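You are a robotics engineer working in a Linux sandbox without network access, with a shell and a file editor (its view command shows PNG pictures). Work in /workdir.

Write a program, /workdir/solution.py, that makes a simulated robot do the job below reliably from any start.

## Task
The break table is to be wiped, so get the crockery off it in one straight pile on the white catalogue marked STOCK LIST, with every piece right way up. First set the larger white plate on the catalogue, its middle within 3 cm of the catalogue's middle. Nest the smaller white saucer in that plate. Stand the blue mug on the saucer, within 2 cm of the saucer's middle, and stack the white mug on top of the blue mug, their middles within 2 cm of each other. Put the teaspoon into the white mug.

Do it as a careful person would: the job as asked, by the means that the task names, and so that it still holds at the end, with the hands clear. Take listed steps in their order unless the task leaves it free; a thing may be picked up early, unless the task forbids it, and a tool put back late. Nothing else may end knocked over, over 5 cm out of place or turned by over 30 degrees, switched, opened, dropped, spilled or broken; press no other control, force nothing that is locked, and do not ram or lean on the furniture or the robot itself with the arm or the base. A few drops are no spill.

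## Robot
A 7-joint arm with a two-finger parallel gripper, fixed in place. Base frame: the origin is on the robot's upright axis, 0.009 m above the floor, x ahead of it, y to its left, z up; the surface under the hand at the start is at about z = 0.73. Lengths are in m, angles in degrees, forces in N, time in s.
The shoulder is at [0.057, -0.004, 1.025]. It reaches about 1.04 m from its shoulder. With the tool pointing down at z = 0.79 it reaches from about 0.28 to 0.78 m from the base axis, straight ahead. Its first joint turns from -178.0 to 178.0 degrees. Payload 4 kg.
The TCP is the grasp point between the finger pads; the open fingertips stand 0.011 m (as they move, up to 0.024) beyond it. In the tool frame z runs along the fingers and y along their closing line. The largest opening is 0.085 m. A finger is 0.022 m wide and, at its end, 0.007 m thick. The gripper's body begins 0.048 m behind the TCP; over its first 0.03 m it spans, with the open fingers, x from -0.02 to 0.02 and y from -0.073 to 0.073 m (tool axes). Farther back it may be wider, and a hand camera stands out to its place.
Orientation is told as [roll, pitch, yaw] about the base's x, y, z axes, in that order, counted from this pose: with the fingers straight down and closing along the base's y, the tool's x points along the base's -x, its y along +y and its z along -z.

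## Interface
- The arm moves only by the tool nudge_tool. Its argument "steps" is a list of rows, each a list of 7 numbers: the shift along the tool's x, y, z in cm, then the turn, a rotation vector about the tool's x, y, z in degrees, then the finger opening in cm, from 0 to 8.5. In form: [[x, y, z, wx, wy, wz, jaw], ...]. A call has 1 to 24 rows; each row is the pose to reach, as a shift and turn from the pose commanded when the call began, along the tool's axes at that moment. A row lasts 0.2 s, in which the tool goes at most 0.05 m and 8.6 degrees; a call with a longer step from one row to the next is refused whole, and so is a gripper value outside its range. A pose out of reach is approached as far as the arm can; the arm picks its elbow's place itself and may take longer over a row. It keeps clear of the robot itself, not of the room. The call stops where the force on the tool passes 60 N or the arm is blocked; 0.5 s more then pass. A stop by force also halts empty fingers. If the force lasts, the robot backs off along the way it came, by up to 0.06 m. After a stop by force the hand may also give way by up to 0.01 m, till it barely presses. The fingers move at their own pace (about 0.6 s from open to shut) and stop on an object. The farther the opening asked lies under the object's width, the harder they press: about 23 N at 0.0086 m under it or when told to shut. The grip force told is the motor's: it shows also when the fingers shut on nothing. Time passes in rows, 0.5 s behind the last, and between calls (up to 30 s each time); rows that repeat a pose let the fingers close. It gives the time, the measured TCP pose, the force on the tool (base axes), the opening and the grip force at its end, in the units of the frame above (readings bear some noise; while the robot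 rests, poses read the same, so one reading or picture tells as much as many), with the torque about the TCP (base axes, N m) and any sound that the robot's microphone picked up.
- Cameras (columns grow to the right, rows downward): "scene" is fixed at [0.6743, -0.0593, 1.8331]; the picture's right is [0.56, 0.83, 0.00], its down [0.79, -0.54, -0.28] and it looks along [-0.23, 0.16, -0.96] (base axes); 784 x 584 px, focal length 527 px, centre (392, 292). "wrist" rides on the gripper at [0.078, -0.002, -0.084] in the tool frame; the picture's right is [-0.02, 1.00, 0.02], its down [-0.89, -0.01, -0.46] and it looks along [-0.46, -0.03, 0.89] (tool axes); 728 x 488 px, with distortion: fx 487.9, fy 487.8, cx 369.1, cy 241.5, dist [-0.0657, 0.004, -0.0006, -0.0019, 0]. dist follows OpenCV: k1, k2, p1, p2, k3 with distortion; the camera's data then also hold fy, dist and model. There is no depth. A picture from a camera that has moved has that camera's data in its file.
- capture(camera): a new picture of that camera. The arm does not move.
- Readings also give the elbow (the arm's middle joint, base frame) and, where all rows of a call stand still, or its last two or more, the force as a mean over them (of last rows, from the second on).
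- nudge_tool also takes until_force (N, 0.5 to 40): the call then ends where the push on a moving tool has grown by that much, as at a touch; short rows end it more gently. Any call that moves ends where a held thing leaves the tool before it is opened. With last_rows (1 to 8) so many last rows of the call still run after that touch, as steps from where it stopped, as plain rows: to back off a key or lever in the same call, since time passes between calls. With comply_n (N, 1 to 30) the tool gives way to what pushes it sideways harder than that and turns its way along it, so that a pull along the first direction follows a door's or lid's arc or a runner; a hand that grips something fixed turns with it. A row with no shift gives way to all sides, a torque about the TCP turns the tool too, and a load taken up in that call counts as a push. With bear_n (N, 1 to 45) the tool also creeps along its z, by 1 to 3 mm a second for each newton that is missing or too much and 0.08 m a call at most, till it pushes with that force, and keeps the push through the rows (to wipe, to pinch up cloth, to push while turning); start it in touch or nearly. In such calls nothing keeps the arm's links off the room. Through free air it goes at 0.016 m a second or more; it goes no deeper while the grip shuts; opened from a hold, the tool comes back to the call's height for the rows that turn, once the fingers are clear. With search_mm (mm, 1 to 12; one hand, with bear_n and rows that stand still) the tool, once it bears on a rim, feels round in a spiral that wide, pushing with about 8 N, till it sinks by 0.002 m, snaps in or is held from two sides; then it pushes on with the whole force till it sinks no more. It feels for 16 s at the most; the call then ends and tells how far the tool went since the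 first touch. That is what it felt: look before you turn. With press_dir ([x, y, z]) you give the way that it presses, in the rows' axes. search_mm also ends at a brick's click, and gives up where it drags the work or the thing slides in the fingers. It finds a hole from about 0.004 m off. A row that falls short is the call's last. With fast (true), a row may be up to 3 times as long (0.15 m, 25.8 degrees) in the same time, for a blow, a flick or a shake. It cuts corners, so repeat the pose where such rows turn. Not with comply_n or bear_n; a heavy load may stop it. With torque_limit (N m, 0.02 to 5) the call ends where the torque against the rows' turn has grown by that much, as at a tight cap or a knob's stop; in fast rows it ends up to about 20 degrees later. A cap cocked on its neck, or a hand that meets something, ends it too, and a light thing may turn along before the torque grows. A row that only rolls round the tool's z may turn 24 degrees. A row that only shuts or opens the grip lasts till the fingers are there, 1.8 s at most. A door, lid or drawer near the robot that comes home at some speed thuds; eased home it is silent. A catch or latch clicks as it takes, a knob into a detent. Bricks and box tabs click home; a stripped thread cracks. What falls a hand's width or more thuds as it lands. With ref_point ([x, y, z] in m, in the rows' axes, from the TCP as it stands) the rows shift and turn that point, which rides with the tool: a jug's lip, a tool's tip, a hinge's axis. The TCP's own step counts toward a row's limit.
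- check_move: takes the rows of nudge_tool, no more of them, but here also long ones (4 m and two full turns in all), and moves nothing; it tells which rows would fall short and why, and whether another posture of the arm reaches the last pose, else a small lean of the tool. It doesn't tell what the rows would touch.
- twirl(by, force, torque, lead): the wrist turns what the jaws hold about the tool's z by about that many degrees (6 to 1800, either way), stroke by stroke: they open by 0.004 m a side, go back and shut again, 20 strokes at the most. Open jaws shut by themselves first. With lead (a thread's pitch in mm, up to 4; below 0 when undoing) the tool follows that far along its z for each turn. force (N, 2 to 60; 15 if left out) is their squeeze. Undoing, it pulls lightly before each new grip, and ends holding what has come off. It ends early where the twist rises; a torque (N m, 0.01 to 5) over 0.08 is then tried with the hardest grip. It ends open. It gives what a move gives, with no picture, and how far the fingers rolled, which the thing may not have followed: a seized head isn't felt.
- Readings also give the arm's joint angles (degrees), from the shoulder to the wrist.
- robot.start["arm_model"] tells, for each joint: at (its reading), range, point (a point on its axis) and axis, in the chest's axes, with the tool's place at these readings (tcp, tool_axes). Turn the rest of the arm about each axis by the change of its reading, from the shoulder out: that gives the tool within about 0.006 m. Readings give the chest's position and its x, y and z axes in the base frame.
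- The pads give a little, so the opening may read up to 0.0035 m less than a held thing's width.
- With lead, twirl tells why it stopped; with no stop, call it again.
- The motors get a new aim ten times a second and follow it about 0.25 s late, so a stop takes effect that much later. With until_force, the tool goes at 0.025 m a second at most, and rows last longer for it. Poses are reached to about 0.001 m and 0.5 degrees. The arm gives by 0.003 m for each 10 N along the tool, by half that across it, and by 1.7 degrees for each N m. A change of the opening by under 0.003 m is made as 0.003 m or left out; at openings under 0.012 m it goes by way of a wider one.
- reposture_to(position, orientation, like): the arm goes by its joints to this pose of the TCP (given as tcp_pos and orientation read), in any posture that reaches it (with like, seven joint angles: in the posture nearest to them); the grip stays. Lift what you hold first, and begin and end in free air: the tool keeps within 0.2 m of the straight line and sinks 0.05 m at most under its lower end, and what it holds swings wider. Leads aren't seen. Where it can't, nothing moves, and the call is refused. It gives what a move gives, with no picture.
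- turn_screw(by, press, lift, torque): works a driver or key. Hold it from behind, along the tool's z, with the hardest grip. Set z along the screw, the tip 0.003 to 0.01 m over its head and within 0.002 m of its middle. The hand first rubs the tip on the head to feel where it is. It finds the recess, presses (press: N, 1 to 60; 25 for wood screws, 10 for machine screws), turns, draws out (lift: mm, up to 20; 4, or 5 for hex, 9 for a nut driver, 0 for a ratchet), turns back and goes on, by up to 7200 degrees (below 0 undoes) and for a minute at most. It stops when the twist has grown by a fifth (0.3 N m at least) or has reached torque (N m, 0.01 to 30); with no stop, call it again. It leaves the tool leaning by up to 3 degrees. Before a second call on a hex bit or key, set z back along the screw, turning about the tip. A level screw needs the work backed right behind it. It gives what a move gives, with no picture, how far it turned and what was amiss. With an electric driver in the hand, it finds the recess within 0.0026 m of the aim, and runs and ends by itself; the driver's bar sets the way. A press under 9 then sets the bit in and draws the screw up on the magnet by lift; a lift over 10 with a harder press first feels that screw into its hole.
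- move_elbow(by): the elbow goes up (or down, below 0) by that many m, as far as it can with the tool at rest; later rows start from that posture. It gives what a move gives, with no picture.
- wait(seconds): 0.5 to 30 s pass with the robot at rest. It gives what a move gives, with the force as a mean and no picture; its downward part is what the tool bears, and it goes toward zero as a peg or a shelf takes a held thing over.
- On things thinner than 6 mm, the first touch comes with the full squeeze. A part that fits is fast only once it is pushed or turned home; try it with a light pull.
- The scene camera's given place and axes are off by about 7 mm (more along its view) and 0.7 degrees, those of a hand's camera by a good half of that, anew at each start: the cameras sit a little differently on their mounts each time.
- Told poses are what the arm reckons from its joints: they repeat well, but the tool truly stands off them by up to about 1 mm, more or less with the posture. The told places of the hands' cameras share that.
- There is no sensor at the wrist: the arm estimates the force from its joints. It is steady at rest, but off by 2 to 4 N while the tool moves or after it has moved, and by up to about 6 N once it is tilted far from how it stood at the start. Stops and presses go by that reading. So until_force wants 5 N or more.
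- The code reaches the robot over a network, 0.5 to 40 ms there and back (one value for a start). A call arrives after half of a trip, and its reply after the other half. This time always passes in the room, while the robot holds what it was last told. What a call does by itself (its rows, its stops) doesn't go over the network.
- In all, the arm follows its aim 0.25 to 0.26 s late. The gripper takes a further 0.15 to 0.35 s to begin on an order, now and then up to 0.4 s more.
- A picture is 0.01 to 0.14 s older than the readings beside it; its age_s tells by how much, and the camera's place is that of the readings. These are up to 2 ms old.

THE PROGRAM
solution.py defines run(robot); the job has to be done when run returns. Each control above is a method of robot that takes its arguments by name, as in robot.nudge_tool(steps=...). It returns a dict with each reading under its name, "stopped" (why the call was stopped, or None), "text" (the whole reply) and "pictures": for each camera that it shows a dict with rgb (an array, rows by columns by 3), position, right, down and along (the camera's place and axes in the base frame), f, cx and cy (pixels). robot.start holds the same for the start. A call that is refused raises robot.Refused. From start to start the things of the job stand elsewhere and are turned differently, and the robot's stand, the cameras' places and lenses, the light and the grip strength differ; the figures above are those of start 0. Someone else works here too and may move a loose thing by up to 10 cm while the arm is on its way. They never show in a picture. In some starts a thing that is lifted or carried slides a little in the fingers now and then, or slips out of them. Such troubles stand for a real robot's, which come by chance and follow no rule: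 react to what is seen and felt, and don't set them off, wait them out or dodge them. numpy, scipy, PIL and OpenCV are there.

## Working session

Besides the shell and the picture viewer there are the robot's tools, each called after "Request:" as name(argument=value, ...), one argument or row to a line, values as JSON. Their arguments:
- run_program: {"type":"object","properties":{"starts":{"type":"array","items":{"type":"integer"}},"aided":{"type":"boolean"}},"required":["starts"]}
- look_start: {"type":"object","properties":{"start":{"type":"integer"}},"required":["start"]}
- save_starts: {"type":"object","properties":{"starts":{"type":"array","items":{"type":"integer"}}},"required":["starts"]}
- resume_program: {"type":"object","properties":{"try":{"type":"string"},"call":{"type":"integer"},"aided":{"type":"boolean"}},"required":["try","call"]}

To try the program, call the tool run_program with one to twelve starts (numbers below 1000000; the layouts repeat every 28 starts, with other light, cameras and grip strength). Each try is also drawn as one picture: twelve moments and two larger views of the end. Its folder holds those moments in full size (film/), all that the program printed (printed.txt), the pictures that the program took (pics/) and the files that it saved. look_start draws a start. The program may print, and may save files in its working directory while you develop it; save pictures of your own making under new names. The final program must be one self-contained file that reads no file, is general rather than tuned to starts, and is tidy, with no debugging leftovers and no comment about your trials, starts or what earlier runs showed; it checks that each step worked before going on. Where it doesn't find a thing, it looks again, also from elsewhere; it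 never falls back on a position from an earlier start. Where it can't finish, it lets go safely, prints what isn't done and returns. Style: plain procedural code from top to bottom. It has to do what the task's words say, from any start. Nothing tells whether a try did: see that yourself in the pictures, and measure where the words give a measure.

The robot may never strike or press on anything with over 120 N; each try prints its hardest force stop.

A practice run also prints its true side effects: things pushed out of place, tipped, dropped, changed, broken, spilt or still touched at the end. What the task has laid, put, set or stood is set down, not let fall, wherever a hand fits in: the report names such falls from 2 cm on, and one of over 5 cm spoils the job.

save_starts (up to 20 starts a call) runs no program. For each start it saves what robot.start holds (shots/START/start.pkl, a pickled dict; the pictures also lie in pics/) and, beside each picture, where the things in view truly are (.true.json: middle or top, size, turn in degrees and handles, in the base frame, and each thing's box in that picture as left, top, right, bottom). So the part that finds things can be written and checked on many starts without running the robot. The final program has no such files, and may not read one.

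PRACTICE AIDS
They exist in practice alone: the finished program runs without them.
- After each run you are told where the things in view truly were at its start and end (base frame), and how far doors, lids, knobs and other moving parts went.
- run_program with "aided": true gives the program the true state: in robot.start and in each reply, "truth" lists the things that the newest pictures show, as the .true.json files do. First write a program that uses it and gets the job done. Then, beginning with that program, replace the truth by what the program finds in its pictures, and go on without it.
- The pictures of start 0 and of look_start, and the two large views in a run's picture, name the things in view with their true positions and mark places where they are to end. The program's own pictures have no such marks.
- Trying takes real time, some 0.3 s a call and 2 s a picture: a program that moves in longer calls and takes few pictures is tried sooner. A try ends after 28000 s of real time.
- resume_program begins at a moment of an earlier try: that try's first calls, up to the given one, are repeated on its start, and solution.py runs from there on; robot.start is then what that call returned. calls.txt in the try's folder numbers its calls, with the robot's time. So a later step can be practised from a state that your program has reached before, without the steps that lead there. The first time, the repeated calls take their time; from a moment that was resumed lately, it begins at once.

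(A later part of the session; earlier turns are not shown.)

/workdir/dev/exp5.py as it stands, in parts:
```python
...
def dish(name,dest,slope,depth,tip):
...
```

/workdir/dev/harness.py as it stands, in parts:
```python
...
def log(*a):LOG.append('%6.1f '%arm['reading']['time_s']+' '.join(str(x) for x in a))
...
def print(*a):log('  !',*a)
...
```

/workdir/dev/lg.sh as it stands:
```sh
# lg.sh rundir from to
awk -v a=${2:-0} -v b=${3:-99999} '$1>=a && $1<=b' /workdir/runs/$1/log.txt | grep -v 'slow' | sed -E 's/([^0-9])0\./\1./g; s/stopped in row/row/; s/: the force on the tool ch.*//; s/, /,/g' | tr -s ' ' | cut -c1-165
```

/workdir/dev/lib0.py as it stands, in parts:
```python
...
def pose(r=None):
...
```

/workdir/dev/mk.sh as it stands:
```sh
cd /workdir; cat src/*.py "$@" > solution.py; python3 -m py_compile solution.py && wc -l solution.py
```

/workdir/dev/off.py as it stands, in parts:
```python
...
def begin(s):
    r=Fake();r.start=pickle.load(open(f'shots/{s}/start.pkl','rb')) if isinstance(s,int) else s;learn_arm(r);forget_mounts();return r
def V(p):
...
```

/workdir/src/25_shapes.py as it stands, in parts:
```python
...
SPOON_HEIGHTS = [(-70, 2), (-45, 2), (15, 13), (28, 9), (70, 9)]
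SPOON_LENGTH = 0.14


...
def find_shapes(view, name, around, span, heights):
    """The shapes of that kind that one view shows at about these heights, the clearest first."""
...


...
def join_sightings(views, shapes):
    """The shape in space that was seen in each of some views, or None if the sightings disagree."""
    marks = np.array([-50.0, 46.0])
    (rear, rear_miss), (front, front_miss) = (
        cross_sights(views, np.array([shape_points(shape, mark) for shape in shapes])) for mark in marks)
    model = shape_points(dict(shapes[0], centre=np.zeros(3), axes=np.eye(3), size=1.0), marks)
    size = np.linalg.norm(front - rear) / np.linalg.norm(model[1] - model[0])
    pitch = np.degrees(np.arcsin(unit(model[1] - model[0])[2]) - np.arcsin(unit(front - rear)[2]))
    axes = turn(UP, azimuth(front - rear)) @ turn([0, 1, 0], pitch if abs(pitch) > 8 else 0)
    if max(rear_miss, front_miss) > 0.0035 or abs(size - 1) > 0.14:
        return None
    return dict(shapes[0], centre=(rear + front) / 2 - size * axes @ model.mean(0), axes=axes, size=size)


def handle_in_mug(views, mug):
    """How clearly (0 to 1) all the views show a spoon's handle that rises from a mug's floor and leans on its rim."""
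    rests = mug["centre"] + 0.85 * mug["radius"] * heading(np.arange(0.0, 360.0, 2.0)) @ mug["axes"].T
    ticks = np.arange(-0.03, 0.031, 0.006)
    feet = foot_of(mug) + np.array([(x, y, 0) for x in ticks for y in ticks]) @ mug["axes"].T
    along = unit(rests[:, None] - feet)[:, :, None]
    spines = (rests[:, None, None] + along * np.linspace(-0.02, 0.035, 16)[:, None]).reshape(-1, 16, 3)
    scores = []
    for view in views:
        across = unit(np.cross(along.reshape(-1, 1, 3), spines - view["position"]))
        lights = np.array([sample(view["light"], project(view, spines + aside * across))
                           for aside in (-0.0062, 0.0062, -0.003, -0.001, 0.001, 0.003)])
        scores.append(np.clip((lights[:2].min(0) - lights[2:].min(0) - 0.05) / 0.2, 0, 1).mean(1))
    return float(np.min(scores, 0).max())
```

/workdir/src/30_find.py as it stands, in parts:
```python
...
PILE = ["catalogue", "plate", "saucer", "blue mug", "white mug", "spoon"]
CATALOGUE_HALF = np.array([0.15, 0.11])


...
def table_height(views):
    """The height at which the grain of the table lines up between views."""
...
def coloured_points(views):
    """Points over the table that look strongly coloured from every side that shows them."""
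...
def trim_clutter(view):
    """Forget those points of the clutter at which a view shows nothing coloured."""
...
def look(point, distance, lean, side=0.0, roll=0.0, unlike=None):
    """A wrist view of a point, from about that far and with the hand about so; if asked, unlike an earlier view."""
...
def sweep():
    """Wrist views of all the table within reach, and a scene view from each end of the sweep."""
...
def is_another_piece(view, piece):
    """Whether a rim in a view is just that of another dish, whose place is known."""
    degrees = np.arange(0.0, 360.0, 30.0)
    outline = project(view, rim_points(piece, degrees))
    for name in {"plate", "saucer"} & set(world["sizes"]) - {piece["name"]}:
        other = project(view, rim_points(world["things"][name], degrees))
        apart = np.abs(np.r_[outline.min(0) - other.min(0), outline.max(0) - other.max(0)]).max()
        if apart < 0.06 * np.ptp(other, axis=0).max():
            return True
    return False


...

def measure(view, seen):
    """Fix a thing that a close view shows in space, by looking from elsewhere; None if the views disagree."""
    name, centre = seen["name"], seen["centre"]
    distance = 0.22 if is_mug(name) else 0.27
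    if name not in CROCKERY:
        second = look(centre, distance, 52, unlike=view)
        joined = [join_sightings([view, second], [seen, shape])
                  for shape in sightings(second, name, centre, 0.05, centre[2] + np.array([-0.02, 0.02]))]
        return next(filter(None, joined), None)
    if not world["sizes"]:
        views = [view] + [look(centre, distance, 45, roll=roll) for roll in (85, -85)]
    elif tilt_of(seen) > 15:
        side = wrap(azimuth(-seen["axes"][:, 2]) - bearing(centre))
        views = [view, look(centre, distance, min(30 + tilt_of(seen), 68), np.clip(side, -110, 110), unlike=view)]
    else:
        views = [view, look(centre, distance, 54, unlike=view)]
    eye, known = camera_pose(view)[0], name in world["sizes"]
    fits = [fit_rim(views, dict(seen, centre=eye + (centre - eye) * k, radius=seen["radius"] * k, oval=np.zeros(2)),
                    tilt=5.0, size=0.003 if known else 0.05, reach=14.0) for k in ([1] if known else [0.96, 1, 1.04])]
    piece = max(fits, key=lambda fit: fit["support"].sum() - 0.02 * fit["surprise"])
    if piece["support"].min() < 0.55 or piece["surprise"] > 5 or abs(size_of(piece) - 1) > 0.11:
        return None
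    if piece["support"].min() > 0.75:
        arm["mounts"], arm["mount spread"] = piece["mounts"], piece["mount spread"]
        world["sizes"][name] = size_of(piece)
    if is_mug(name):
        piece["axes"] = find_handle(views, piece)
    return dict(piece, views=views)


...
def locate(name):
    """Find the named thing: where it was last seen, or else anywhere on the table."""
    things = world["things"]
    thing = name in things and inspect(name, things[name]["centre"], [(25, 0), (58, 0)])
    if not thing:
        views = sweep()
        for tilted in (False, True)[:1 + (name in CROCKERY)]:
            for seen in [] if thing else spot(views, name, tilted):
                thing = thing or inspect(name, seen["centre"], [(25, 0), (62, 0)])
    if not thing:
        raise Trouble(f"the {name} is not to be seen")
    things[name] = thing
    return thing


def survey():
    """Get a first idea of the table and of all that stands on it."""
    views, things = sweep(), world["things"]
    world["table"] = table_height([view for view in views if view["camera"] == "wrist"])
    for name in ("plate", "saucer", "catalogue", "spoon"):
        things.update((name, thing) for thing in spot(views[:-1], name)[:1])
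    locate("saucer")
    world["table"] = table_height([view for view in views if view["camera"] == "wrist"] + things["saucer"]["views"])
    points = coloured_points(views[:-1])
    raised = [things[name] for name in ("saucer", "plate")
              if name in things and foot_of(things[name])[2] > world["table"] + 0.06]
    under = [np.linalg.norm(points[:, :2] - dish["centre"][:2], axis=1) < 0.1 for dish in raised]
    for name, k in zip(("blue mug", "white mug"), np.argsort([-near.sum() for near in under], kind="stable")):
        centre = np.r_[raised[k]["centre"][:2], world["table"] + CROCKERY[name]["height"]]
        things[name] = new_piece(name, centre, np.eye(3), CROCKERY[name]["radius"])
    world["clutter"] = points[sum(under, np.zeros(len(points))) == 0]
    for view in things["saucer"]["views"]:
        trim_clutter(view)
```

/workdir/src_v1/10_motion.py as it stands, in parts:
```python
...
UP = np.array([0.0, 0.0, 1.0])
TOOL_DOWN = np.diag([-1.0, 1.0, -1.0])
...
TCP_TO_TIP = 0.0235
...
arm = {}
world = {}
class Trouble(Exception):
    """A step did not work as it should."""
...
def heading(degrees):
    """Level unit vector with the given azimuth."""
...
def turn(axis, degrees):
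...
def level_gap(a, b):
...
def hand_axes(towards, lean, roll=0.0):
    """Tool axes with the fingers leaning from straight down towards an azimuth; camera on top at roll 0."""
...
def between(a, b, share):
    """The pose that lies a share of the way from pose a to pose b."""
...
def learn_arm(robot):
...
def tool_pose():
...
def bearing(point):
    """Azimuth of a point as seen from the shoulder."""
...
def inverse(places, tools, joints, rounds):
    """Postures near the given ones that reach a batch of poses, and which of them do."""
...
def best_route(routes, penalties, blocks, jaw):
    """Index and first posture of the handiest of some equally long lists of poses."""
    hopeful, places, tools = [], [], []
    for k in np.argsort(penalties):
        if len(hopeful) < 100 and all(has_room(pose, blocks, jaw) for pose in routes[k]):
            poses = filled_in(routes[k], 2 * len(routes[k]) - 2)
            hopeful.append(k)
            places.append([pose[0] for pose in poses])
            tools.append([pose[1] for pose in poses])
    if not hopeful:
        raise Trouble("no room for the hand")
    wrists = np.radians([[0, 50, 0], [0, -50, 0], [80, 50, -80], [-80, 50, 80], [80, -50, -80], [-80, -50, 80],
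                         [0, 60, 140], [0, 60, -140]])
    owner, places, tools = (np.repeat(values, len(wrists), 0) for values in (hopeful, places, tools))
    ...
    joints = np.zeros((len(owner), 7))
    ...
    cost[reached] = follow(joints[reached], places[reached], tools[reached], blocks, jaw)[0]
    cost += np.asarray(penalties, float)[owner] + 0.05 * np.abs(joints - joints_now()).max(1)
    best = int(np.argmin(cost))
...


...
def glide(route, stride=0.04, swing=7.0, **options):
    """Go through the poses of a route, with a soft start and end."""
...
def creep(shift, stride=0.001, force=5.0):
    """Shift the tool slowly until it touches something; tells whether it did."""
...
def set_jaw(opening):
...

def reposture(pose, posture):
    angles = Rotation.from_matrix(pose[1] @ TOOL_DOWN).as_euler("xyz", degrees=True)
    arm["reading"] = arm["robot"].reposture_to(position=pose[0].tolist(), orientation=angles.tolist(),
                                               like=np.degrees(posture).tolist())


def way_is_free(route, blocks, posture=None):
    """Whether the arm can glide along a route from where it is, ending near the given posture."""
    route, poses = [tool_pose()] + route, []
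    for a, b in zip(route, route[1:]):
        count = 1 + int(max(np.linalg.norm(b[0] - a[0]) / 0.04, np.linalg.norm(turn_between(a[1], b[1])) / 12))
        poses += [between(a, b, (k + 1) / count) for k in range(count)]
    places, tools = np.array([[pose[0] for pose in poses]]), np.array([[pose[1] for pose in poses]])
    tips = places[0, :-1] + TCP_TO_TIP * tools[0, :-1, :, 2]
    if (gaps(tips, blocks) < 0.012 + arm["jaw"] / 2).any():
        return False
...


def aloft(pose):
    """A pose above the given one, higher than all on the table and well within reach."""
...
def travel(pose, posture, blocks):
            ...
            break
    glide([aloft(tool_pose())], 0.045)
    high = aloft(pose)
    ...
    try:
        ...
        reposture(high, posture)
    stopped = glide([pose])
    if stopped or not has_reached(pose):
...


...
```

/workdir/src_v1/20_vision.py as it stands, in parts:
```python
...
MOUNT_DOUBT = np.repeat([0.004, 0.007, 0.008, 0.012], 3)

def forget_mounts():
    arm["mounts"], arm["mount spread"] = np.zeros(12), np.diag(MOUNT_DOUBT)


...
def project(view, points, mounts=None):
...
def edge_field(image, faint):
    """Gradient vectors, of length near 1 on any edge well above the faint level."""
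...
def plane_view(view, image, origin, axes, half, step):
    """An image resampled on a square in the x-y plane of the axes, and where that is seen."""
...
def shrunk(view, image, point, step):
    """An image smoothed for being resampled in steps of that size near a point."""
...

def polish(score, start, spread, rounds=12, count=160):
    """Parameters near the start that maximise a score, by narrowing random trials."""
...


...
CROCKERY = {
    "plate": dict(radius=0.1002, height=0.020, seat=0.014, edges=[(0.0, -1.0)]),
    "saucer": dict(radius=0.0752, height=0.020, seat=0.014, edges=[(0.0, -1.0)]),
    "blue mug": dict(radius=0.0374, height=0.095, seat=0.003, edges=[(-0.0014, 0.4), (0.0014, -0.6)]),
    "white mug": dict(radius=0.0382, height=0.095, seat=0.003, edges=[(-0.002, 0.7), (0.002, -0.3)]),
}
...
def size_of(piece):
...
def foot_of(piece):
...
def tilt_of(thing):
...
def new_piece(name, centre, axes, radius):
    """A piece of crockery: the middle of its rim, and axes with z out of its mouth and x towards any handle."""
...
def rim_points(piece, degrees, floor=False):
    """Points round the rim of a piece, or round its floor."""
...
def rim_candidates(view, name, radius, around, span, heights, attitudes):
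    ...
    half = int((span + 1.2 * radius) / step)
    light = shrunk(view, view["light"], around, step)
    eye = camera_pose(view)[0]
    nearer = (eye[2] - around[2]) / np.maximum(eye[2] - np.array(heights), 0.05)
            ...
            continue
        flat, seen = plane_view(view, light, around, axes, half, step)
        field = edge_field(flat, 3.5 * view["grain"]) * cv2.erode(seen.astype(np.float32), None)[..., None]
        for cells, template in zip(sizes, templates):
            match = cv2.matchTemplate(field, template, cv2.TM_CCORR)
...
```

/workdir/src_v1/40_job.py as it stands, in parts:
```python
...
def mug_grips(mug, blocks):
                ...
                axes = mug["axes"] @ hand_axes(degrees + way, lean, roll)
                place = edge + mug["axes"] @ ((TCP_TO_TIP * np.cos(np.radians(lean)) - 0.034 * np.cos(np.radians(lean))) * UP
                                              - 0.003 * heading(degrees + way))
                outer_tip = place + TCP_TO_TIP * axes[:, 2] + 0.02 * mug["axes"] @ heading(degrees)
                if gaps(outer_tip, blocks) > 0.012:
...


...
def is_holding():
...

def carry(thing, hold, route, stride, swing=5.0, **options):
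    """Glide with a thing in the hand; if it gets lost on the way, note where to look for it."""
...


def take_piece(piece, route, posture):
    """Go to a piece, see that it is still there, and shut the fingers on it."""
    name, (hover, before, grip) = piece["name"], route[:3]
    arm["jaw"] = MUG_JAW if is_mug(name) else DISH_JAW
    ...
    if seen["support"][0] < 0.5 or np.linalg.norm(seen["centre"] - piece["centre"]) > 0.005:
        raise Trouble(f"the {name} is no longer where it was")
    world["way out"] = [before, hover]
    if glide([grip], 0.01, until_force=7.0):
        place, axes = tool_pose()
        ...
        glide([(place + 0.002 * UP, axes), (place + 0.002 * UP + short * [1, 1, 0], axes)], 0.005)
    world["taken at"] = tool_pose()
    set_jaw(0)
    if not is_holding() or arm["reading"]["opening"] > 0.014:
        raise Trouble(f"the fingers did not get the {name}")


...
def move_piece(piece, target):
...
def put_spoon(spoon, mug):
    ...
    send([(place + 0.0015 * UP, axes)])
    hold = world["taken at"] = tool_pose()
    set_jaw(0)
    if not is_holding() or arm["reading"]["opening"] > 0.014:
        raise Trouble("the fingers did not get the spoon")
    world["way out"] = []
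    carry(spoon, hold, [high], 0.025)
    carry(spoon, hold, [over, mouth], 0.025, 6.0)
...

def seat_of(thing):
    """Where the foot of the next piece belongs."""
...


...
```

Request:
resume_program(
  try="012_start3",
  call=24,
  aided=true,
)

```text
start 3: the program ran to its end; ended at 155 s after 48 calls; force stops 0; side effects: none; picture: runs/015_start3/film.png
truly, at the start (base frame, m): side plate middle [0.675, -0.174, 0.83], turned -85.0 degrees; stock catalogue middle [0.673, 0.237, 0.781], turned -77.0 degrees; saucer middle [0.432, 0.47, 0.828], turned -85.0 degrees; mug middle [0.433, 0.452, 0.774], turned -85.0 degrees; mug middle [0.677, -0.192, 0.774], turned -85.0 degrees; teaspoon middle [0.455, -0.087, 0.734], turned -76.0 degrees
truly, at the end (base frame, m): side plate middle [0.675, -0.174, 0.83], turned -85.0 degrees; stock catalogue middle [0.673, 0.237, 0.781], turned -77.0 degrees; mug middle [0.433, 0.452, 0.774], turned -85.0 degrees; teaspoon middle [0.455, -0.087, 0.734], turned -76.0 degrees
```

```bash
cd /workdir && grep ' X ' runs/015_start3/log.txt | grep -v 'X \[ 0\.  8' | cut -c1-200 | tr -s ' '
```

```text
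 72.4 X [-50. -10. 0. 110. 0. 45. 0.] (0, 0, 0) True [ 0.33 -0.32 1.13] it found no way there; [ 3. 8. 4. 78. -1. 78. 1.]
 72.4 X [-50. -10. 0. 110. 0. 45. 0.] (0, 0, 0) True [ 0.33 -0.32 1.13] it found no way there; [ 3. 8. 4. 78. -1. 78. 1.]
 72.4 X [-50. -10. 0. 110. 0. 45. 0.] (0, 0, 0.02) True [ 0.33 -0.32 1.15] it found no way there; [ 3. 8. 4. 78. -1. 78. 1.]
 72.4 X [-50. -10. 0. 110. 0. 45. 0.] (0, 0, 0.05) True [ 0.33 -0.32 1.18] it found no way there; [ 3. 8. 4. 78. -1. 78. 1.]
 75.4 X [-50. -10. 0. 110. 0. 45. 0.] (0, 0, -0.03) True [ 0.33 -0.32 1.1 ] ok [-50. -9. 0. 115. -0. 39. 0.]
 81.5 X [-50. -10. 0. 110. 0. 45. 0.] (0.03, 0, 0) True [ 0.36 -0.32 1.13] ok [-48. -7. -3. 108. 3. 45. -6.]
 84.4 X [-50. -10. 0. 110. 0. 45. 0.] (-0.03, 0, 0) True [ 0.3 -0.32 1.13] it found no way there; [-4. 8. -4. 78. 1. 78. -1.]
 86.8 X [-50. -10. 0. 110. 0. 45. 0.] (0, 0, 0) False [ 0.33 -0.32 1.13] ok [-31. -11. 15. 110. 7. 45. -7.]
 89.3 X [-70. -15. 0. 110. 0. 45. 0.] (0, 0, 0) True [ 0.2 -0.38 1.17] it found no way there; [-1. 8. -1. 78. 0. 78. -0.]
 89.3 X [-70. -15. 0. 110. 0. 45. 0.] (0, 0, 0) True [ 0.2 -0.38 1.17] it found no way there; [-1. 8. -1. 78. 0. 78. -0.]
 89.3 X [-70. -15. 0. 110. 0. 45. 0.] (0, 0, 0.02) True [ 0.2 -0.38 1.19] it found no way there; [-1. 8. -1. 78. 0. 78. -0.]
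 89.3 X [-70. -15. 0. 110. 0. 45. 0.] (0, 0, 0.05) True [ 0.2 -0.38 1.22] it found no way there; [-1. 8. -1. 78. 0. 78. -0.]
 89.3 X [-70. -15. 0. 110. 0. 45. 0.] (0, 0, -0.03) True [ 0.2 -0.38 1.14] it found no way there; [-1. 8. -1. 78. 0. 78. -0.]
 89.3 X [-70. -15. 0. 110. 0. 45. 0.] (0.03, 0, 0) True [ 0.23 -0.38 1.17] it found no way there; [-1. 8. -1. 78. 0. 78. -0.]
 89.3 X [-70. -15. 0. 110. 0. 45. 0.] (-0.03, 0, 0) True [ 0.17 -0.38 1.17] it found no way there; [-1. 8. -1. 78. 0. 78. -0.]
 92.1 X [-70. -15. 0. 110. 0. 45. 0.] (0, 0, 0) False [ 0.2 -0.38 1.17] ok [ -3. -25. 39. 111. 39. 56. -38.]
 95.0 X [-30. -10. 0. 110. 0. 45. 0.] (0, 0, 0) True [ 0.42 -0.21 1.13] it found no way there; [-0. 8. -0. 78. 0. 78. -0.]
 95.0 X [-30. -10. 0. 110. 0. 45. 0.] (0, 0, 0) True [ 0.42 -0.21 1.13] it found no way there; [-0. 8. -0. 78. 0. 78. -0.]
 95.0 X [-30. -10. 0. 110. 0. 45. 0.] (0, 0, 0.02) True [ 0.42 -0.21 1.15] it found no way there; [-0. 8. -0. 78. 0. 78. -0.]
 95.0 X [-30. -10. 0. 110. 0. 45. 0.] (0, 0, 0.05) True [ 0.42 -0.21 1.18] it found no way there; [-0. 8. -0. 78. 0. 78. -0.]
 97.7 X [-30. -10. 0. 110. 0. 45. 0.] (0, 0, -0.03) True [ 0.42 -0.21 1.1 ] ok [-34. -9. -3. 115. -2. 39. 2.]
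 102.8 X [-30. -10. 0. 110. 0. 45. 0.] (0.03, 0, 0) True [ 0.45 -0.21 1.13] ok [-28. -6. -0. 107. 2. 44. -4.]
 105.2 X [-30. -10. 0. 110. 0. 45. 0.] (-0.03, 0, 0) True [ 0.39 -0.21 1.13] it found no way there; [-2. 8. -3. 78. 1. 78. -1.]
 107.6 X [-30. -10. 0. 110. 0. 45. 0.] (0, 0, 0) False [ 0.42 -0.21 1.13] ok [-23. -10. 6. 110. 2. 45. -2.]
 112.8 X [ 50. -10. 0. 110. 0. 45. 0.] (0, 0, 0) True [0.33 0.32 1.13] ok [ 48. -10. -2. 110. -0. 45. 0.]
 118.6 X [ 50. -10. 0. 110. 0. 45. 0.] (0, 0, 0) True [0.33 0.32 1.13] ok [ 48. -10. -2. 110. -1. 45. 1.]
 124.3 X [ 50. -10. 0. 110. 0. 45. 0.] (0, 0, 0.02) True [0.33 0.32 1.15] ok [ 47. -10. -2. 107. -1. 48. 1.]
 130.0 X [ 50. -10. 0. 110. 0. 45. 0.] (0, 0, 0.05) True [0.33 0.32 1.18] ok [ 49. -11. -1. 102. -0. 54. 0.]
 135.7 X [ 50. -10. 0. 110. 0. 45. 0.] (0, 0, -0.03) True [0.33 0.32 1.1 ] ok [ 45. -9. -4. 115. -2. 39. 2.]
 141.5 X [ 50. -10. 0. 110. 0. 45. 0.] (0.03, 0, 0) True [0.36 0.32 1.13] ok [ 50. -7. 4. 108. -3. 44. 6.]
 147.3 X [ 50. -10. 0. 110. 0. 45. 0.] (-0.03, 0, 0) True [0.3 0.32 1.13] ok [ 48. -12. -6. 112. 2. 46. -5.]
 152.6 X [ 50. -10. 0. 110. 0. 45. 0.] (0, 0, 0) False [0.33 0.32 1.13] ok [ 25. -10. -20. 110. -9. 45. 9.]
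```

```bash
cd /workdir && for d in runs/011_* runs/012_*; do echo "== $d"; grep -E '~|  !' $d/log.txt | grep -v 'set_down' | grep -v VERDICT | sed -E 's/\. / /g; s/\.\]/]/g' | tr -s ' ' | cut -c1-120 | head -7; done
```

```text
== runs/011_start0
 373.6 ~ put_spoon teaspoon world [ 4 0 -3] hand [-1 -0 5] yaw 177.0 176.0 tilt 71 67
 386.9 ! Done.
== runs/011_start4
 183.8 ~ take_piece mug0 world [ 4 -2 0] hand [-0 5 1] yaw -86.0 -85.0 tilt 0 1
 345.9 ~ put_spoon teaspoon world [ 3 2 -9] hand [-8 -0 5] yaw -148.0 -148.0 tilt 67 68
 361.7 ! Done.
== runs/011_start6
 345.9 ~ put_spoon teaspoon world [ 4 0 -5] hand [-3 1 6] yaw -180.0 179.0 tilt 68 65
 361.0 ! Done.
== runs/012_start1
 370.9 ~ put_spoon teaspoon world [ 4 2 -5] hand [-3 0 6] yaw -149.0 -150.0 tilt 67 64
 386.5 ! Done.
== runs/012_start10
 371.0 ~ put_spoon teaspoon world [-9 0 -9] hand [-12 1 -5] yaw 174.0 173.0 tilt 67 55
 388.2 ! Done.
== runs/012_start11
 121.4 ~ carry side plate world [-2 -1 28] hand [-0 -6 2] yaw -86.0 -86.0 tilt 0 4
 206.6 ~ take_piece mug0 world [ 2 -4 1] hand [-2 4 -1] yaw -86.0 -83.0 tilt 0 1
 425.0 ~ put_spoon teaspoon world [ 1 3 -10] hand [-9 -1 5] yaw -121.0 -120.0 tilt 67 67
 437.1 ! Done.
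== runs/012_start12
 127.2 ~ carry side plate world [ 55 430 -7] hand [ 1 -2 4] yaw -92.0 -45.0 tilt 3 4
 388.2 ~ put_spoon teaspoon world [ 4 2 -4] hand [-2 -0 6] yaw -156.0 -157.0 tilt 67 65
 408.6 ! Done.
== runs/012_start14
 217.2 ~ carry saucer world [ 260 -236 -12] hand [1 1 6] yaw -84.0 -106.0 tilt 1 2
 272.0 ~ locate mug0 world [ 17 -44 0] hand [ 156 20 -165] yaw -84.0 -84.0 tilt 0 0
 275.6 ~ take_piece mug0 world [ 14 -35 0] hand [-202 16 104] yaw -84.0 -83.0 tilt 0 0
 286.9 ! blue mug: the blue mug is no longer where it was
 640.7 ! blue mug: the blue mug is no longer where it was
 967.7 ! blue mug: the blue mug is not to be seen
1319.2 ! blue mug: the blue mug is not to be seen
== runs/012_start2
 394.2 ~ put_spoon teaspoon world [ 3 -2 -4] hand [-2 0 5] yaw 149.0 148.0 tilt 67 64
 411.1 ! Done.
== runs/012_start25
 494.6 ~ put_spoon teaspoon world [ 4 0 -3] hand [-1 -0 5] yaw 175.0 174.0 tilt 69 65
 510.3 ! Done.
== runs/012_start3
 69.2 ! CRASH Traceback (most recent call last):
 ~~~~~~~~~^^^^^^^^^^^^^^^
 ~^^^^^^^^
 ~~~~~~~~~~~~~~~~~~~~~~~~~^^^^^^^^^^^^^^^^^^^^^^^^^^^^^^^^^^^^^^^^^^^^^^^^^^^^^^^^
 ~~~~~~~~~~~~^^
 ~~~~~~~~~~~~~~~~~~~~~~~~~~~~~~~~~~~~~~~~~~~~~~~~~~~^^^^^^^
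 ~~~~~~^^
== runs/012_start5
 419.3 ! spoon: the spoon slipped out of the fingers
 430.8 ! Done.
== runs/012_start7
 126.3 ~ carry side plate world [ 34 404 0] hand [ 1 -2 -6] yaw -91.0 -61.0 tilt 1 3
 435.5 ~ put_spoon teaspoon world [ 4 2 -4] hand [-2 1 6] yaw -146.0 -148.0 tilt 67 64
 457.7 ! Done.
== runs/012_start8
 127.8 ~ carry side plate world [-6 0 33] hand [-3 -3 -5] yaw -83.0 -83.0 tilt 1 3
 430.9 ~ put_spoon teaspoon world [ 2 5 -4] hand [-2 -0 7] yaw -118.0 -119.0 tilt 67 64
 442.8 ! Done.
== runs/012_start9
 123.9 ~ carry side plate world [ -4 413 -3] hand [-1 -1 -5] yaw -85.0 -41.0 tilt 2 2
 480.2 ~ carry teaspoon world [226 59 7] hand [5 0 3] yaw 140.0 154.0 tilt 0 72
 490.7 ~ put_spoon teaspoon world [ 4 -2 -7] hand [-5 0 7] yaw 155.0 154.0 tilt 72 70
 506.2 ! Done.
```

```bash
cd /workdir && diff -rq src src_v1; grep -n 'metal_share' -r src dev/harness.py; sh dev/lg.sh 012_start5 395 432 | head -40; nproc
```

```text
Files src/25_shapes.py and src_v1/25_shapes.py differ
Files src/30_find.py and src_v1/30_find.py differ
src/40_job.py:273:                if min(metal_share(view, mug) for view in mug["views"]) > 0.04:
 401.9 reposture [-30. 31. -48. 60. 23. 98. 153.] None
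 404.4 send put_spoon [.5444,-.0504,.8692] F [.4,-.9,-2.2] o .0853 .0 
 406.7 send put_spoon [.5444,-.0504,.8696] F [.4,-.9,-2.3] o .0239 .0 
 411.0 send put_spoon [.5458,-.0501,.7799] F [.2,2.1,-1.7] o .0239 .0 
 415.6 send put_spoon [.5463,-.0494,.7549] F [-.3,.7,-2.4] o .0239 .2 row 20
 416.3 send put_spoon [.5464,-.0495,.7561] F [.0,.1,-3.4] o .0239 .0 
 417.8 send put_spoon [.5461,-.0502,.7558] F [.3,-.1,-3.3] o .0081 35.8 
 419.3 send carry [.5462,-.0507,.8335] F [1.2,-.5,-.9] o .0 28.4 row 5: the held thing left the tool; the commanded pose is 
 419.3 ! spoon: the spoon slipped out of the fingers
 421.0 send let_go [.5463,-.0507,.8333] F [1.3,-.6,-.7] o .0221 .1 
 429.0 measure 44 white mug [.731,.153,.992] err [ .7 -1. -.8] tilt .9/1 yaw 1 sup [1. 1.] su .6 size 1.001
 429.0 metal 44 .365
 429.0 metal 45 .144
 430.8 send None [.6297,.1657,1.1248] F [.0,1.1,-2.7] o .0853 .0 
 430.8 ! Done.
 430.8 ! VERDICT BAD [ 3 4 2 1 267] [ 16 7 43 92 -207] [0,0,0,0,1,0] [0,1]
2
```

```bash
cd /workdir && python3 - <<'E'
import re
def sub(f,a,b):
    s=open(f).read();assert s.count(a)==1,(f,a[:60],s.count(a));open(f,'w').write(s.replace(a,b))
def cut(f,a,b,new):
    s=open(f).read();i=s.index(a);j=s.index(b,i) if b else len(s);open(f,'w').write(s[:i]+new+s[j:])
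M='src/10_motion.py';F='src/30_find.py';J='src/40_job.py'
cut(M,'def reposture','def way_is_free','''def reposture(pose, posture):
    """Swing the arm by its joints to a pose in free air, or to one close by; tells whether it went."""
    angles = Rotation.from_matrix(pose[1] @ TOOL_DOWN).as_euler("xyz", degrees=True)
    for shift in ([0, 0, 0], [3, 0, 0], [0, 0, -2.5], [0, 3, 0], [0, -3, 0], [6, 0, -2], [-3, 0, 0]):
        place = pose[0] + turn(UP, bearing(pose[0])) @ shift / 100
        try:
            arm["reading"] = arm["robot"].reposture_to(position=place.tolist(), orientation=angles.tolist(),
                                                       like=np.degrees(posture).tolist())
        except arm["robot"].Refused:
            continue
        return not arm["reading"]["stopped"]
    return False


''')
cut(M,'    glide([aloft(tool_pose())], 0.045)','    stopped = glide([pose])','''    if glide([aloft(tool_pose())], 0.045):
        raise Trouble("the arm could not rise")
    high = aloft(pose)
    for share in np.linspace(0.2, 1, 5):
        place, axes = between(pose, high, share)
        posture = inverse(place[None], axes[None], posture[None], 8)[0][0]
    if not reposture(high, posture):
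        for towards in (bearing(tool_pose()[0]), bearing(high[0])):
            middle = np.r_[(arm["shoulder"] + 0.45 * heading(towards))[:2], world["table"] + 0.42]
            reposture((middle, hand_axes(towards, 15)), np.radians([towards, 5, 0, 85, 0, 75, 0]))
        if not reposture(high, posture):
            raise Trouble("the arm found no way round")
''')
sub(M,'''    """Index and first posture of the handiest of some equally long lists of poses."""
''','''    """Index and first posture of the handiest of some equally long lists of poses; setbacks vary the choice."""
    setbacks = world["setbacks"]
    penalties = penalties + np.clip(setbacks - 1, 0, 2) * np.random.default_rng(setbacks).random(len(routes))
''')
sub(M,'np.asarray(penalties, float)[owner]','penalties[owner]')
E
ls runs/012_start5/ runs/012_start5/pics | head -20; cat dev/mont.py dev/t8.py
```

```text
runs/012_start5/:
calls.txt
film
film.png
log.txt
p.pkl
pics
printed.txt
solution.py

runs/012_start5/pics:
000_scene.json
000_scene.png
000_wrist.json
000_wrist.png
005_scene.json
005_scene.png
006_wrist.json
006_wrist.png
008_wrist.json
import cv2,sys,numpy as np
def mont(ims,cols,scale=1):
    ims=[cv2.resize(i,None,fx=scale,fy=scale,interpolation=cv2.INTER_AREA if scale<1 else cv2.INTER_CUBIC) for i in ims]
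    h=max(i.shape[0] for i in ims);w=max(i.shape[1] for i in ims)
    rows=(len(ims)+cols-1)//cols
    o=np.zeros((rows*h,cols*w,3),np.uint8)
    for k,i in enumerate(ims):
        if i.ndim==2:i=cv2.cvtColor(i,cv2.COLOR_GRAY2BGR)
        o[k//cols*h:k//cols*h+i.shape[0],k%cols*w:k%cols*w+i.shape[1]]=i
    return o
exec(open('dev/off.py').read())
begin(3);P=pickle.load(open(f'runs/012_start3/p.pkl','rb'));print([np.degrees(p['q']).round() for p in P[-3:]])
for s in(5,1,2,7,8,9,10,11,12,25):
    begin(s);P=pickle.load(open(f'runs/012_start{s}/p.pkl','rb'));o=[]
    for l in open(f'runs/012_start{s}/log.txt'):
        w=l.split()
        if w[1]=='measure' and w[3]=='white':
            vs=[V(p) for p in P[int(w[2]):int(w[2])+2]];c=np.array(eval(l[l.index('['):l.index(']')+1]));t=time.time()
            o.append(round(handle_in_mug(vs,new_piece('white mug',c,np.eye(3),.0382*float(w[-1]))),2))
    print(s,o,round(time.time()-t,1))
begin(3);P=pickle.load(open(f'runs/012_start3/p.pkl','rb'));V(P[-1]);world.update(things={},clutter=np.zeros((0,3)))
def travel(pose,posture,blocks):
    print(pose[0],np.degrees(posture).round());high=aloft(pose)
    for share in np.linspace(0.2, 1, 5):
        place, axes = between(pose, high, share);q,ok=inverse(place[None], axes[None], posture[None], 8);posture=q[0]
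    print(high[0],np.degrees(posture).round(),ok)
    for q0 in(joints_now(),np.radians([49,8,-3,78,1,78,0])):print(forward(np.linspace(q0,posture,7))[0].tolist().__repr__()[:0],forward(np.linspace(q0,posture,7))[0].T)
look(np.array([.432,.47,.838]),.27,45,roll=-85)
```

```bash
cd /workdir && cat > dev/ed.py <<'E'
def sub(f,a,b):
    s=open(f).read();assert s.count(a)==1,(f,a[:60],s.count(a));open(f,'w').write(s.replace(a,b))
def cut(f,a,b,new):
    s=open(f).read();i=s.index(a);j=s.index(b,i) if b else len(s);open(f,'w').write(s[:i]+new+s[j:])
M='src/10_motion.py';VI='src/20_vision.py';S='src/25_shapes.py';F='src/30_find.py';J='src/40_job.py';H='dev/harness.py'
E
grep -E 'measure .* (plate|catalogue)' runs/012_start{5,1,10}/log.txt | cut -c1-170
python3 - <<'E'
import sys;sys.path.insert(0,'dev')
exec(open('dev/off.py').read())
import re
ims=[]
for s in (5,1,10):
    P=pickle.load(open(f'runs/012_start{s}/p.pkl','rb'))
    L=open(f'runs/012_start{s}/log.txt').read()
    c=int(re.findall(r'measure (\d+) catalogue',L)[0]);n=int(re.findall(r'measure (\d+) plate',L)[1])
    for k in (c,n,n+1):ims.append(cv2.resize(cv2.imdecode(P[k]['jpg'],1)[:,:,::-1],(437,293)))
cv2.imwrite('pics/m.png',np.vstack([np.hstack(ims[i:i+3]) for i in (0,3,6)]))
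E
```

```text
runs/012_start5/log.txt:  82.5 measure 11 catalogue [0.724, 0.154, 0.795] err [ 1.9 -0.1  1.4] tilt 0.0/0 yaw 0 sup [0.97] su 0.0 size 1.007
runs/012_start5/log.txt:  98.5 measure 13 plate [0.644, -0.261, 0.846] err [ 0.3 -1.1 -0.2] tilt 0.5/0 yaw 96 sup [1. 1.] su 0.6 size 1.002
runs/012_start5/log.txt: 147.7 measure 18 plate [0.725, 0.153, 0.813] err [ 0.5 -1.  -0.1] tilt 0.6/0 yaw 46 sup [1.   0.99] su 0.5 size 1.002
runs/012_start1/log.txt:  84.8 measure 11 catalogue [0.662, 0.345, 0.805] err [1.  0.5 2.6] tilt 0.0/0 yaw 0 sup [0.96] su 0.0 size 1.004
runs/012_start1/log.txt: 103.9 measure 13 plate [0.668, -0.077, 0.855] err [-0.2  0.4 -0.5] tilt 0.1/0 yaw 84 sup [1. 1.] su 1.0 size 1.006
runs/012_start1/log.txt: 151.0 measure 18 plate [0.663, 0.345, 0.822] err [-0.9 -0.4 -0. ] tilt 0.4/0 yaw 34 sup [0.96 0.84] su 0.8 size 1.006
runs/012_start10/log.txt:  82.4 measure 11 catalogue [0.732, 0.33, 0.793] err [2.2 1.4 1.4] tilt 0.0/0 yaw -0 sup [0.96] su 0.0 size 1.007
runs/012_start10/log.txt:  98.5 measure 13 plate [0.677, -0.089, 0.844] err [-0.6 -0.1 -0.7] tilt 0.7/0 yaw 92 sup [1. 1.] su 1.1 size 1.007
runs/012_start10/log.txt: 147.2 measure 18 plate [0.733, 0.331, 0.811] err [-0.8 -0.4 -0.6] tilt 0.7/0 yaw 47 sup [1. 1.] su 0.5 size 1.007
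```

View /workdir/pics/m.png

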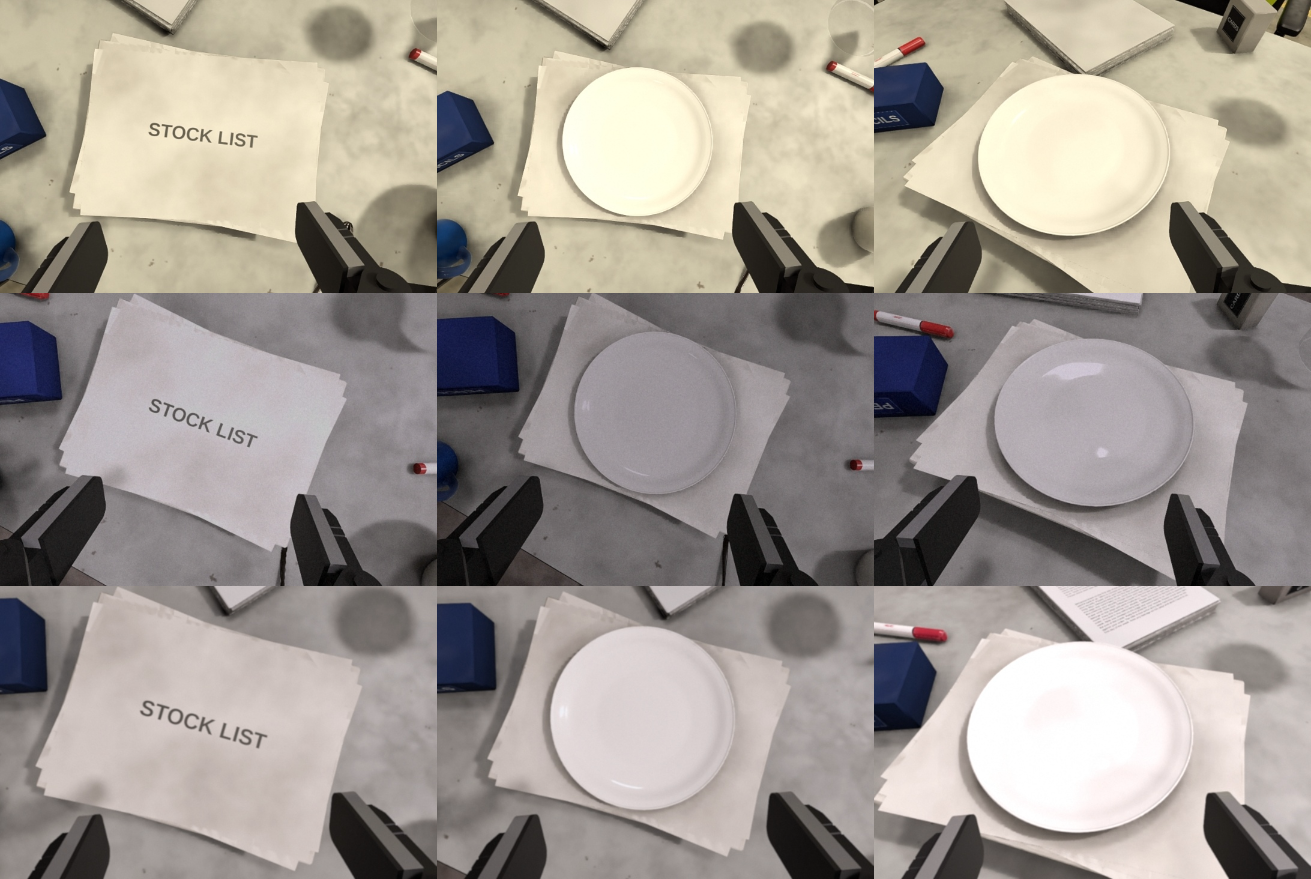

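```bash
cd /workdir && python3 - <<'E'
exec(open('dev/ed.py').read())
sub(S,'''SPOON_LENGTH = 0.14
''','''CATALOGUE_HALF = np.array([0.15, 0.11])
''')
sub(F,'''CATALOGUE_HALF = np.array([0.15, 0.11])
''','')
sub(S,'def handle_in_mug','''def outline_of(view, catalogue):
    """The edges that a view shows along the catalogue's border."""
    places = np.abs(np.dstack(np.meshgrid(*[np.arange(-86, 87) * 0.002] * 2)))
    border = np.abs((places - CATALOGUE_HALF * catalogue["size"]).max(2) + 0.003) < 0.014
    return plane_edges(view, catalogue["centre"], catalogue["axes"], 86, 0.002) * border[..., None]


def follow_outline(view, catalogue):
    """The catalogue where a new view shows its outline, whatever lies on its lettering; None if it doesn't show."""
    outline, found = catalogue["outline"], []
    for degrees in np.arange(-24.0, 24.1, 1.5):
        axes = catalogue["axes"] @ turn(UP, degrees)
        match = cv2.matchTemplate(plane_edges(view, catalogue["centre"], axes, 146, 0.002), outline, cv2.TM_CCORR)
        _, score, _, spot = cv2.minMaxLoc(match / (outline ** 2).sum())
        found.append(dict(catalogue, centre=catalogue["centre"] + axes[:, :2] @ (np.array(spot) - 60) * 0.002,
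                          axes=axes, score=score))
    best = max(found, key=lambda entry: entry["score"])
    return best if best["score"] > 0.0 else None


def handle_in_mug''')
sub(VI,'''def polish(''','''def plane_edges(view, origin, axes, half, step):
    """The edge field of a view, resampled on a square in the x-y plane of the axes."""
    flat, seen = plane_view(view, shrunk(view, view["light"], origin, step), origin, axes, half, step)
    return edge_field(flat, 3.5 * view["grain"]) * cv2.erode(seen.astype(np.float32), None)[..., None]


def polish(''')
sub(VI,'''    light = shrunk(view, view["light"], around, step)
''','')
sub(VI,'''        flat, seen = plane_view(view, light, around, axes, half, step)
        field = edge_field(flat, 3.5 * view["grain"]) * cv2.erode(seen.astype(np.float32), None)[..., None]
''','''        field = plane_edges(view, around, axes, half, step)
''')
E
grep -n SPOON_LENGTH src/*
cat > dev/t9.py <<'E'
exec(open('dev/off.py').read())
import re
for s in (1,2,5,7,8,9,10,11,12,25):
    begin(s);P=pickle.load(open(f'runs/012_start{s}/p.pkl','rb'))
    L=open(f'runs/012_start{s}/log.txt').read()
    m=re.search(r'measure (\d+) catalogue (\[.*?\])',L);c=int(m[1]);n=int(re.findall(r'measure (\d+) plate',L)[1]);n0=int(re.findall(r'measure (\d+) plate',L)[0])
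    v=V(P[c]);ce=np.array(eval(m[2]));cat=find_shapes(v,'catalogue',ce,.03,[ce[2]])[0];cat['outline']=outline_of(v,cat)
    o=[];t=time.time()
    for k,d in((n,(0,0,0)),(n+1,(0,0,0)),(n,(.06,-.05,0)),(n0,(0,-.4,0)),(n,(.13,.13,0))):
        r=follow_outline(V(P[k]),dict(cat,centre=cat['centre']+d));o.append((round(r['score'],2),*((r['centre']-cat['centre'])[:2]*1e3).round().astype(int).tolist()))
    print(s,o,round(time.time()-t,1))
E
python3 dev/t9.py
```

```text
1 [(0.72, -2, 1), (0.44, -4, -1), (0.71, -2, 0), (0.26, -9, -324), (0.18, 42, 13)] 2.2
2 [(0.86, 0, 0), (0.62, -2, 0), (0.83, 0, -1), (0.19, -34, -367), (0.21, 54, 10)] 2.1
5 [(0.84, 0, 0), (0.46, -2, -2), (0.83, 0, 0), (0.22, -3, -314), (0.24, 18, 2)] 2.1
7 [(0.72, 2, 0), (0.58, 0, 0), (0.75, 3, 1), (0.19, -32, -305), (0.23, 15, 5)] 2.1
8 [(0.59, 0, 0), (0.41, -4, -1), (0.59, -1, 0), (0.28, -1, -316), (0.14, 44, 12)] 2.2
9 [(0.66, 0, 0), (0.51, -2, 0), (0.68, 2, 1), (0.2, -3, -445), (0.18, 36, 10)] 2.1
10 [(0.81, -2, 0), (0.37, -2, 0), (0.83, -1, 0), (0.15, -35, -330), (0.21, 27, 4)] 2.0
11 [(0.82, 0, 2), (0.41, -2, 0), (0.83, 0, 0), (0.22, 1, -330), (0.15, 53, 13)] 2.1
12 [(0.83, 0, 0), (0.42, -2, 0), (0.82, 0, 2), (0.23, -48, -329), (0.24, 17, 3)] 2.0
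25 [(0.84, 0, 0), (0.47, -2, 0), (0.82, -1, 1), (0.18, -45, -330), (0.21, 15, 5)] 2.0
```

```bash
cd /workdir && python3 - <<'E'
exec(open('dev/ed.py').read())
sub(S,'best["score"] > 0.0 else','best["score"] > 0.36 else')
# --- find
sub(F,'''    for name in {"plate", "saucer"} & set(world["sizes"]) - {piece["name"]}:
        other = project(view, rim_points(world["things"][name], degrees))
        apart = np.abs(np.r_[outline.min(0) - other.min(0), outline.max(0) - other.max(0)]).max()
        if apart < 0.06 * np.ptp(other, axis=0).max():
            return True
    return False''','''    for name, dish in world["things"].items():
        if name in ("plate", "saucer") and name != piece["name"] and "views" in dish:
            other = project(view, rim_points(dish, degrees))
            apart = np.abs(np.r_[outline.min(0) - other.min(0), outline.max(0) - other.max(0)]).max()
            if apart < 0.06 * np.ptp(other, axis=0).max():
                return True
    return False''')
sub(F,'''    if piece["support"].min() > 0.75:
        arm["mounts"], arm["mount spread"] = piece["mounts"], piece["mount spread"]
        world["sizes"][name] = size_of(piece)
''','''    if len(views) > 2:
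        learn_from(piece)
''')
sub(F,'''def measure(view, seen):''','''def learn_from(piece):
    """Keep what a well confirmed measurement tells of a piece's size and of the cameras' mounts."""
    if piece["support"].min() > 0.75:
        arm["mounts"], arm["mount spread"] = piece["mounts"], piece["mount spread"]
        world["sizes"][piece["name"]] = size_of(piece)


def measure(view, seen):''')
sub(VI,'''def forget_mounts():
    arm["mounts"], arm["mount spread"] = np.zeros(12), np.diag(MOUNT_DOUBT)''','''def forget_measures():
    """Start afresh on how the cameras sit and how large the pieces are."""
    arm["mounts"], arm["mount spread"], world["sizes"] = np.zeros(12), np.diag(MOUNT_DOUBT), {}''')
cut(F,'def survey():',None,'''def survey():
    """Get a first idea of the table and of all that stands on it."""
    views, things = sweep()[:-1], world["things"]
    world["table"] = table_height(views[1:])
    for name in ("plate", "saucer", "catalogue", "spoon"):
        things.update((name, thing) for thing in spot(views, name)[:1])
    close_views = locate("saucer")["views"]
    world["table"] = table_height(views[1:] + close_views)
    points = coloured_points(views)
    dishes = [things[name] for name in ("saucer", "plate") if name in things]
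    under = [np.linalg.norm(points[:, :2] - dish["centre"][:2], axis=1) < 0.1 for dish in dishes]
    # A mug that doesn't show yet is most likely under a dish, the blue one where there is more colour.
    for name, k in zip(("blue mug", "white mug"), np.argsort([-near.sum() for near in under], kind="stable")):
        centre = np.r_[dishes[k]["centre"][:2], world["table"] + CROCKERY[name]["height"]]
        things[name] = new_piece(name, centre, np.eye(3), CROCKERY[name]["radius"])
    world["clutter"] = points[sum(under) == 0]
    for view in close_views:
        trim_clutter(view)
''')
# --- job
sub(J,'''        raise Trouble(f"the {name} is no longer where it was")
''','''        raise Trouble(f"the {name} is no longer where it was")
    learn_from(piece)
''')
sub(J,'''                place = edge + mug["axes"] @ ((TCP_TO_TIP * np.cos(np.radians(lean)) - 0.034 * np.cos(np.radians(lean))) * UP
                                              - 0.003 * heading(degrees + way))
''','''                place = edge - mug["axes"] @ (0.0105 * np.cos(np.radians(lean)) * UP + 0.003 * heading(degrees + way))
''')
cut(J,'def seat_of(thing):',None,'''# How far from the middle of its support each piece may stand: what is aimed at, and what will still do.
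OFF_MIDDLE = {"plate": (0.02, 0.026), "saucer": (0.012, 0.019), "blue mug": (0.012, 0.017), "white mug": (0.01, 0.016)}


def seat_of(thing):
    """Where the foot of the next piece belongs."""
    if thing["name"] == "catalogue":
        return thing["centre"]
    return thing["centre"] - CROCKERY[thing["name"]]["seat"] * size_of(thing) * thing["axes"][:, 2]


def is_seated(piece, support, strict):
    """Whether a piece stands upright in the middle of its support."""
    return (level_gap(piece["centre"], support["centre"]) < OFF_MIDDLE[piece["name"]][0 if strict else 1]
            and tilt_of(piece) < (6 if strict else 9) and abs(foot_of(piece)[2] - seat_of(support)[2]) < 0.01)


def find_catalogue():
    """Find the catalogue: by its outline once that is known, else by its lettering."""
    known = world["things"].get("catalogue", {})
    catalogue = "outline" in known and follow_outline(look(known["centre"], 0.33, 25), known)
    if not catalogue:
        catalogue = locate("catalogue")
        catalogue["outline"] = outline_of(catalogue["views"][0], catalogue)
    world["things"]["catalogue"] = catalogue


def is_in_place(step, strict):
    """Look whether that thing of the pile is where it belongs."""
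    name, things = PILE[step], world["things"]
    if name == "catalogue":
        find_catalogue()
        return True
    if name == "spoon":
        mug = things["white mug"]
        brought = name in things and level_gap(things[name]["centre"], mug["centre"]) < 0.1
        return brought and not world["pile unchecked"] and handle_in_mug(mug["views"], mug) > 0.62
    piece = locate(name)
    if name == "plate" and level_gap(piece["centre"], things["catalogue"]["centre"]) < 0.12:
        things["catalogue"] = follow_outline(piece["views"][0], things["catalogue"]) or things["catalogue"]
    return is_seated(piece, things[PILE[step - 1]], strict)


def is_on_top(upper, lower):
    """Whether one named piece was last seen lying or standing on another thing."""
    if upper not in CROCKERY or "views" not in world["things"].get(upper, {}):
        return False
    piece, support = world["things"][upper], world["things"][lower]
    return level_gap(piece["centre"], support["centre"]) < 0.06 and piece["centre"][2] > support["centre"][2]


def let_go():
    """Put back whatever the hand still holds, and take the hand out of the way."""
    if is_holding() and np.linalg.norm(tool_pose()[0] - world["taken at"][0]) > 0.005:
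        (here, held), (place, axes) = tool_pose(), world["taken at"]
        height = max(here[2] + 0.04, place[2] + 0.02)
        glide([(np.r_[here[:2], height], held), (np.r_[place[:2], height], axes), (place + 0.02 * UP, axes)], 0.02, 5.0)
        creep(-0.03 * UP, 0.0015)
        world["way out"] = [(place - 0.05 * axes[:, 2], axes)]
    if arm["jaw"] == 0:
        set_jaw(0.022)
    if world["way out"]:
        glide(world["way out"], 0.012)
    world["way out"] = []


def run(robot):
    learn_arm(robot)
    forget_measures()
    things = {}
    world.update({"table": tool_pose()[0][2] - 0.36, "things": things, "clutter": np.zeros((0, 3)), "way out": [],
                  "setbacks": 0, "pile unchecked": False})
    step, tries, setbacks = 0, dict.fromkeys(PILE, 0), dict.fromkeys(PILE, 0)
    while step < len(PILE) and setbacks[PILE[step]] < 5:
        name = PILE[step]
        world["setbacks"] = setbacks[name]
        try:
            if "blue mug" not in things:
                survey()
            covered = name in CROCKERY and is_on_top(PILE[step + 1], name)
            if is_in_place(step, strict=tries[name] < 3 and not any(tries[later] for later in PILE[step + 1:])):
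                step, world["pile unchecked"] = step + 1, False
            elif world["pile unchecked"] and not is_on_top(name, PILE[step - 1]):
                step -= 1
            elif covered or tries[name] >= 7:
                break
            else:
                tries[name] += 1
                if name == "spoon":
                    put_spoon(locate(name), things["white mug"])
                else:
                    move_piece(things[name], seat_of(things[PILE[step - 1]]))
        except (Trouble, robot.Refused) as trouble:
            print(f"Setback with the {name}: {trouble}")
            setbacks[name] += 1
            let_go()
    glide([aloft(tool_pose())])
    print("Done." if step == len(PILE) else "Not done, not in place: " + ", ".join(PILE[max(step, 1):]))
''')
sub(J,'''    world["taken at"] = tool_pose()
    set_jaw(0)
    if not is_holding() or arm["reading"]["opening"] > 0.014:
        raise Trouble(f"the fingers did not get the {name}")
''','''    pinch(name)
''')
sub(J,'''    hold = world["taken at"] = tool_pose()
    set_jaw(0)
    if not is_holding() or arm["reading"]["opening"] > 0.014:
        raise Trouble("the fingers did not get the spoon")
    world["way out"] = []
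''','''    hold = tool_pose()
    pinch("spoon")
''')
sub(J,'''    take_piece(piece, route, posture)
    world["way out"] = []
''','''    take_piece(piece, route, posture)
''')
sub(J,'''def carry(thing,''','''def pinch(name):
    """Shut the fingers, and see that there is something thin between them."""
    world["taken at"], world["pile unchecked"] = tool_pose(), True
    set_jaw(0)
    if not is_holding() or arm["reading"]["opening"] > 0.014:
        raise Trouble(f"the fingers did not get the {name}")
    world["way out"] = []


def carry(thing,''')
sub(S,'axes=axes, size=size)','axes=axes, size=size,\n                views=views)')
sub(F,'''    if not thing:
        raise Trouble(f"the {name} is not to be seen")''','''    if not thing:
        forget_measures()
        raise Trouble(f"the {name} is not to be seen")''')
E
sed -i 's/forget_mounts()/forget_measures();world["setbacks"]=0/' dev/off.py; grep -n forget_mounts src/* dev/harness.py; sh dev/mk.sh dev/harness.py
```

```text
1530 solution.py
```

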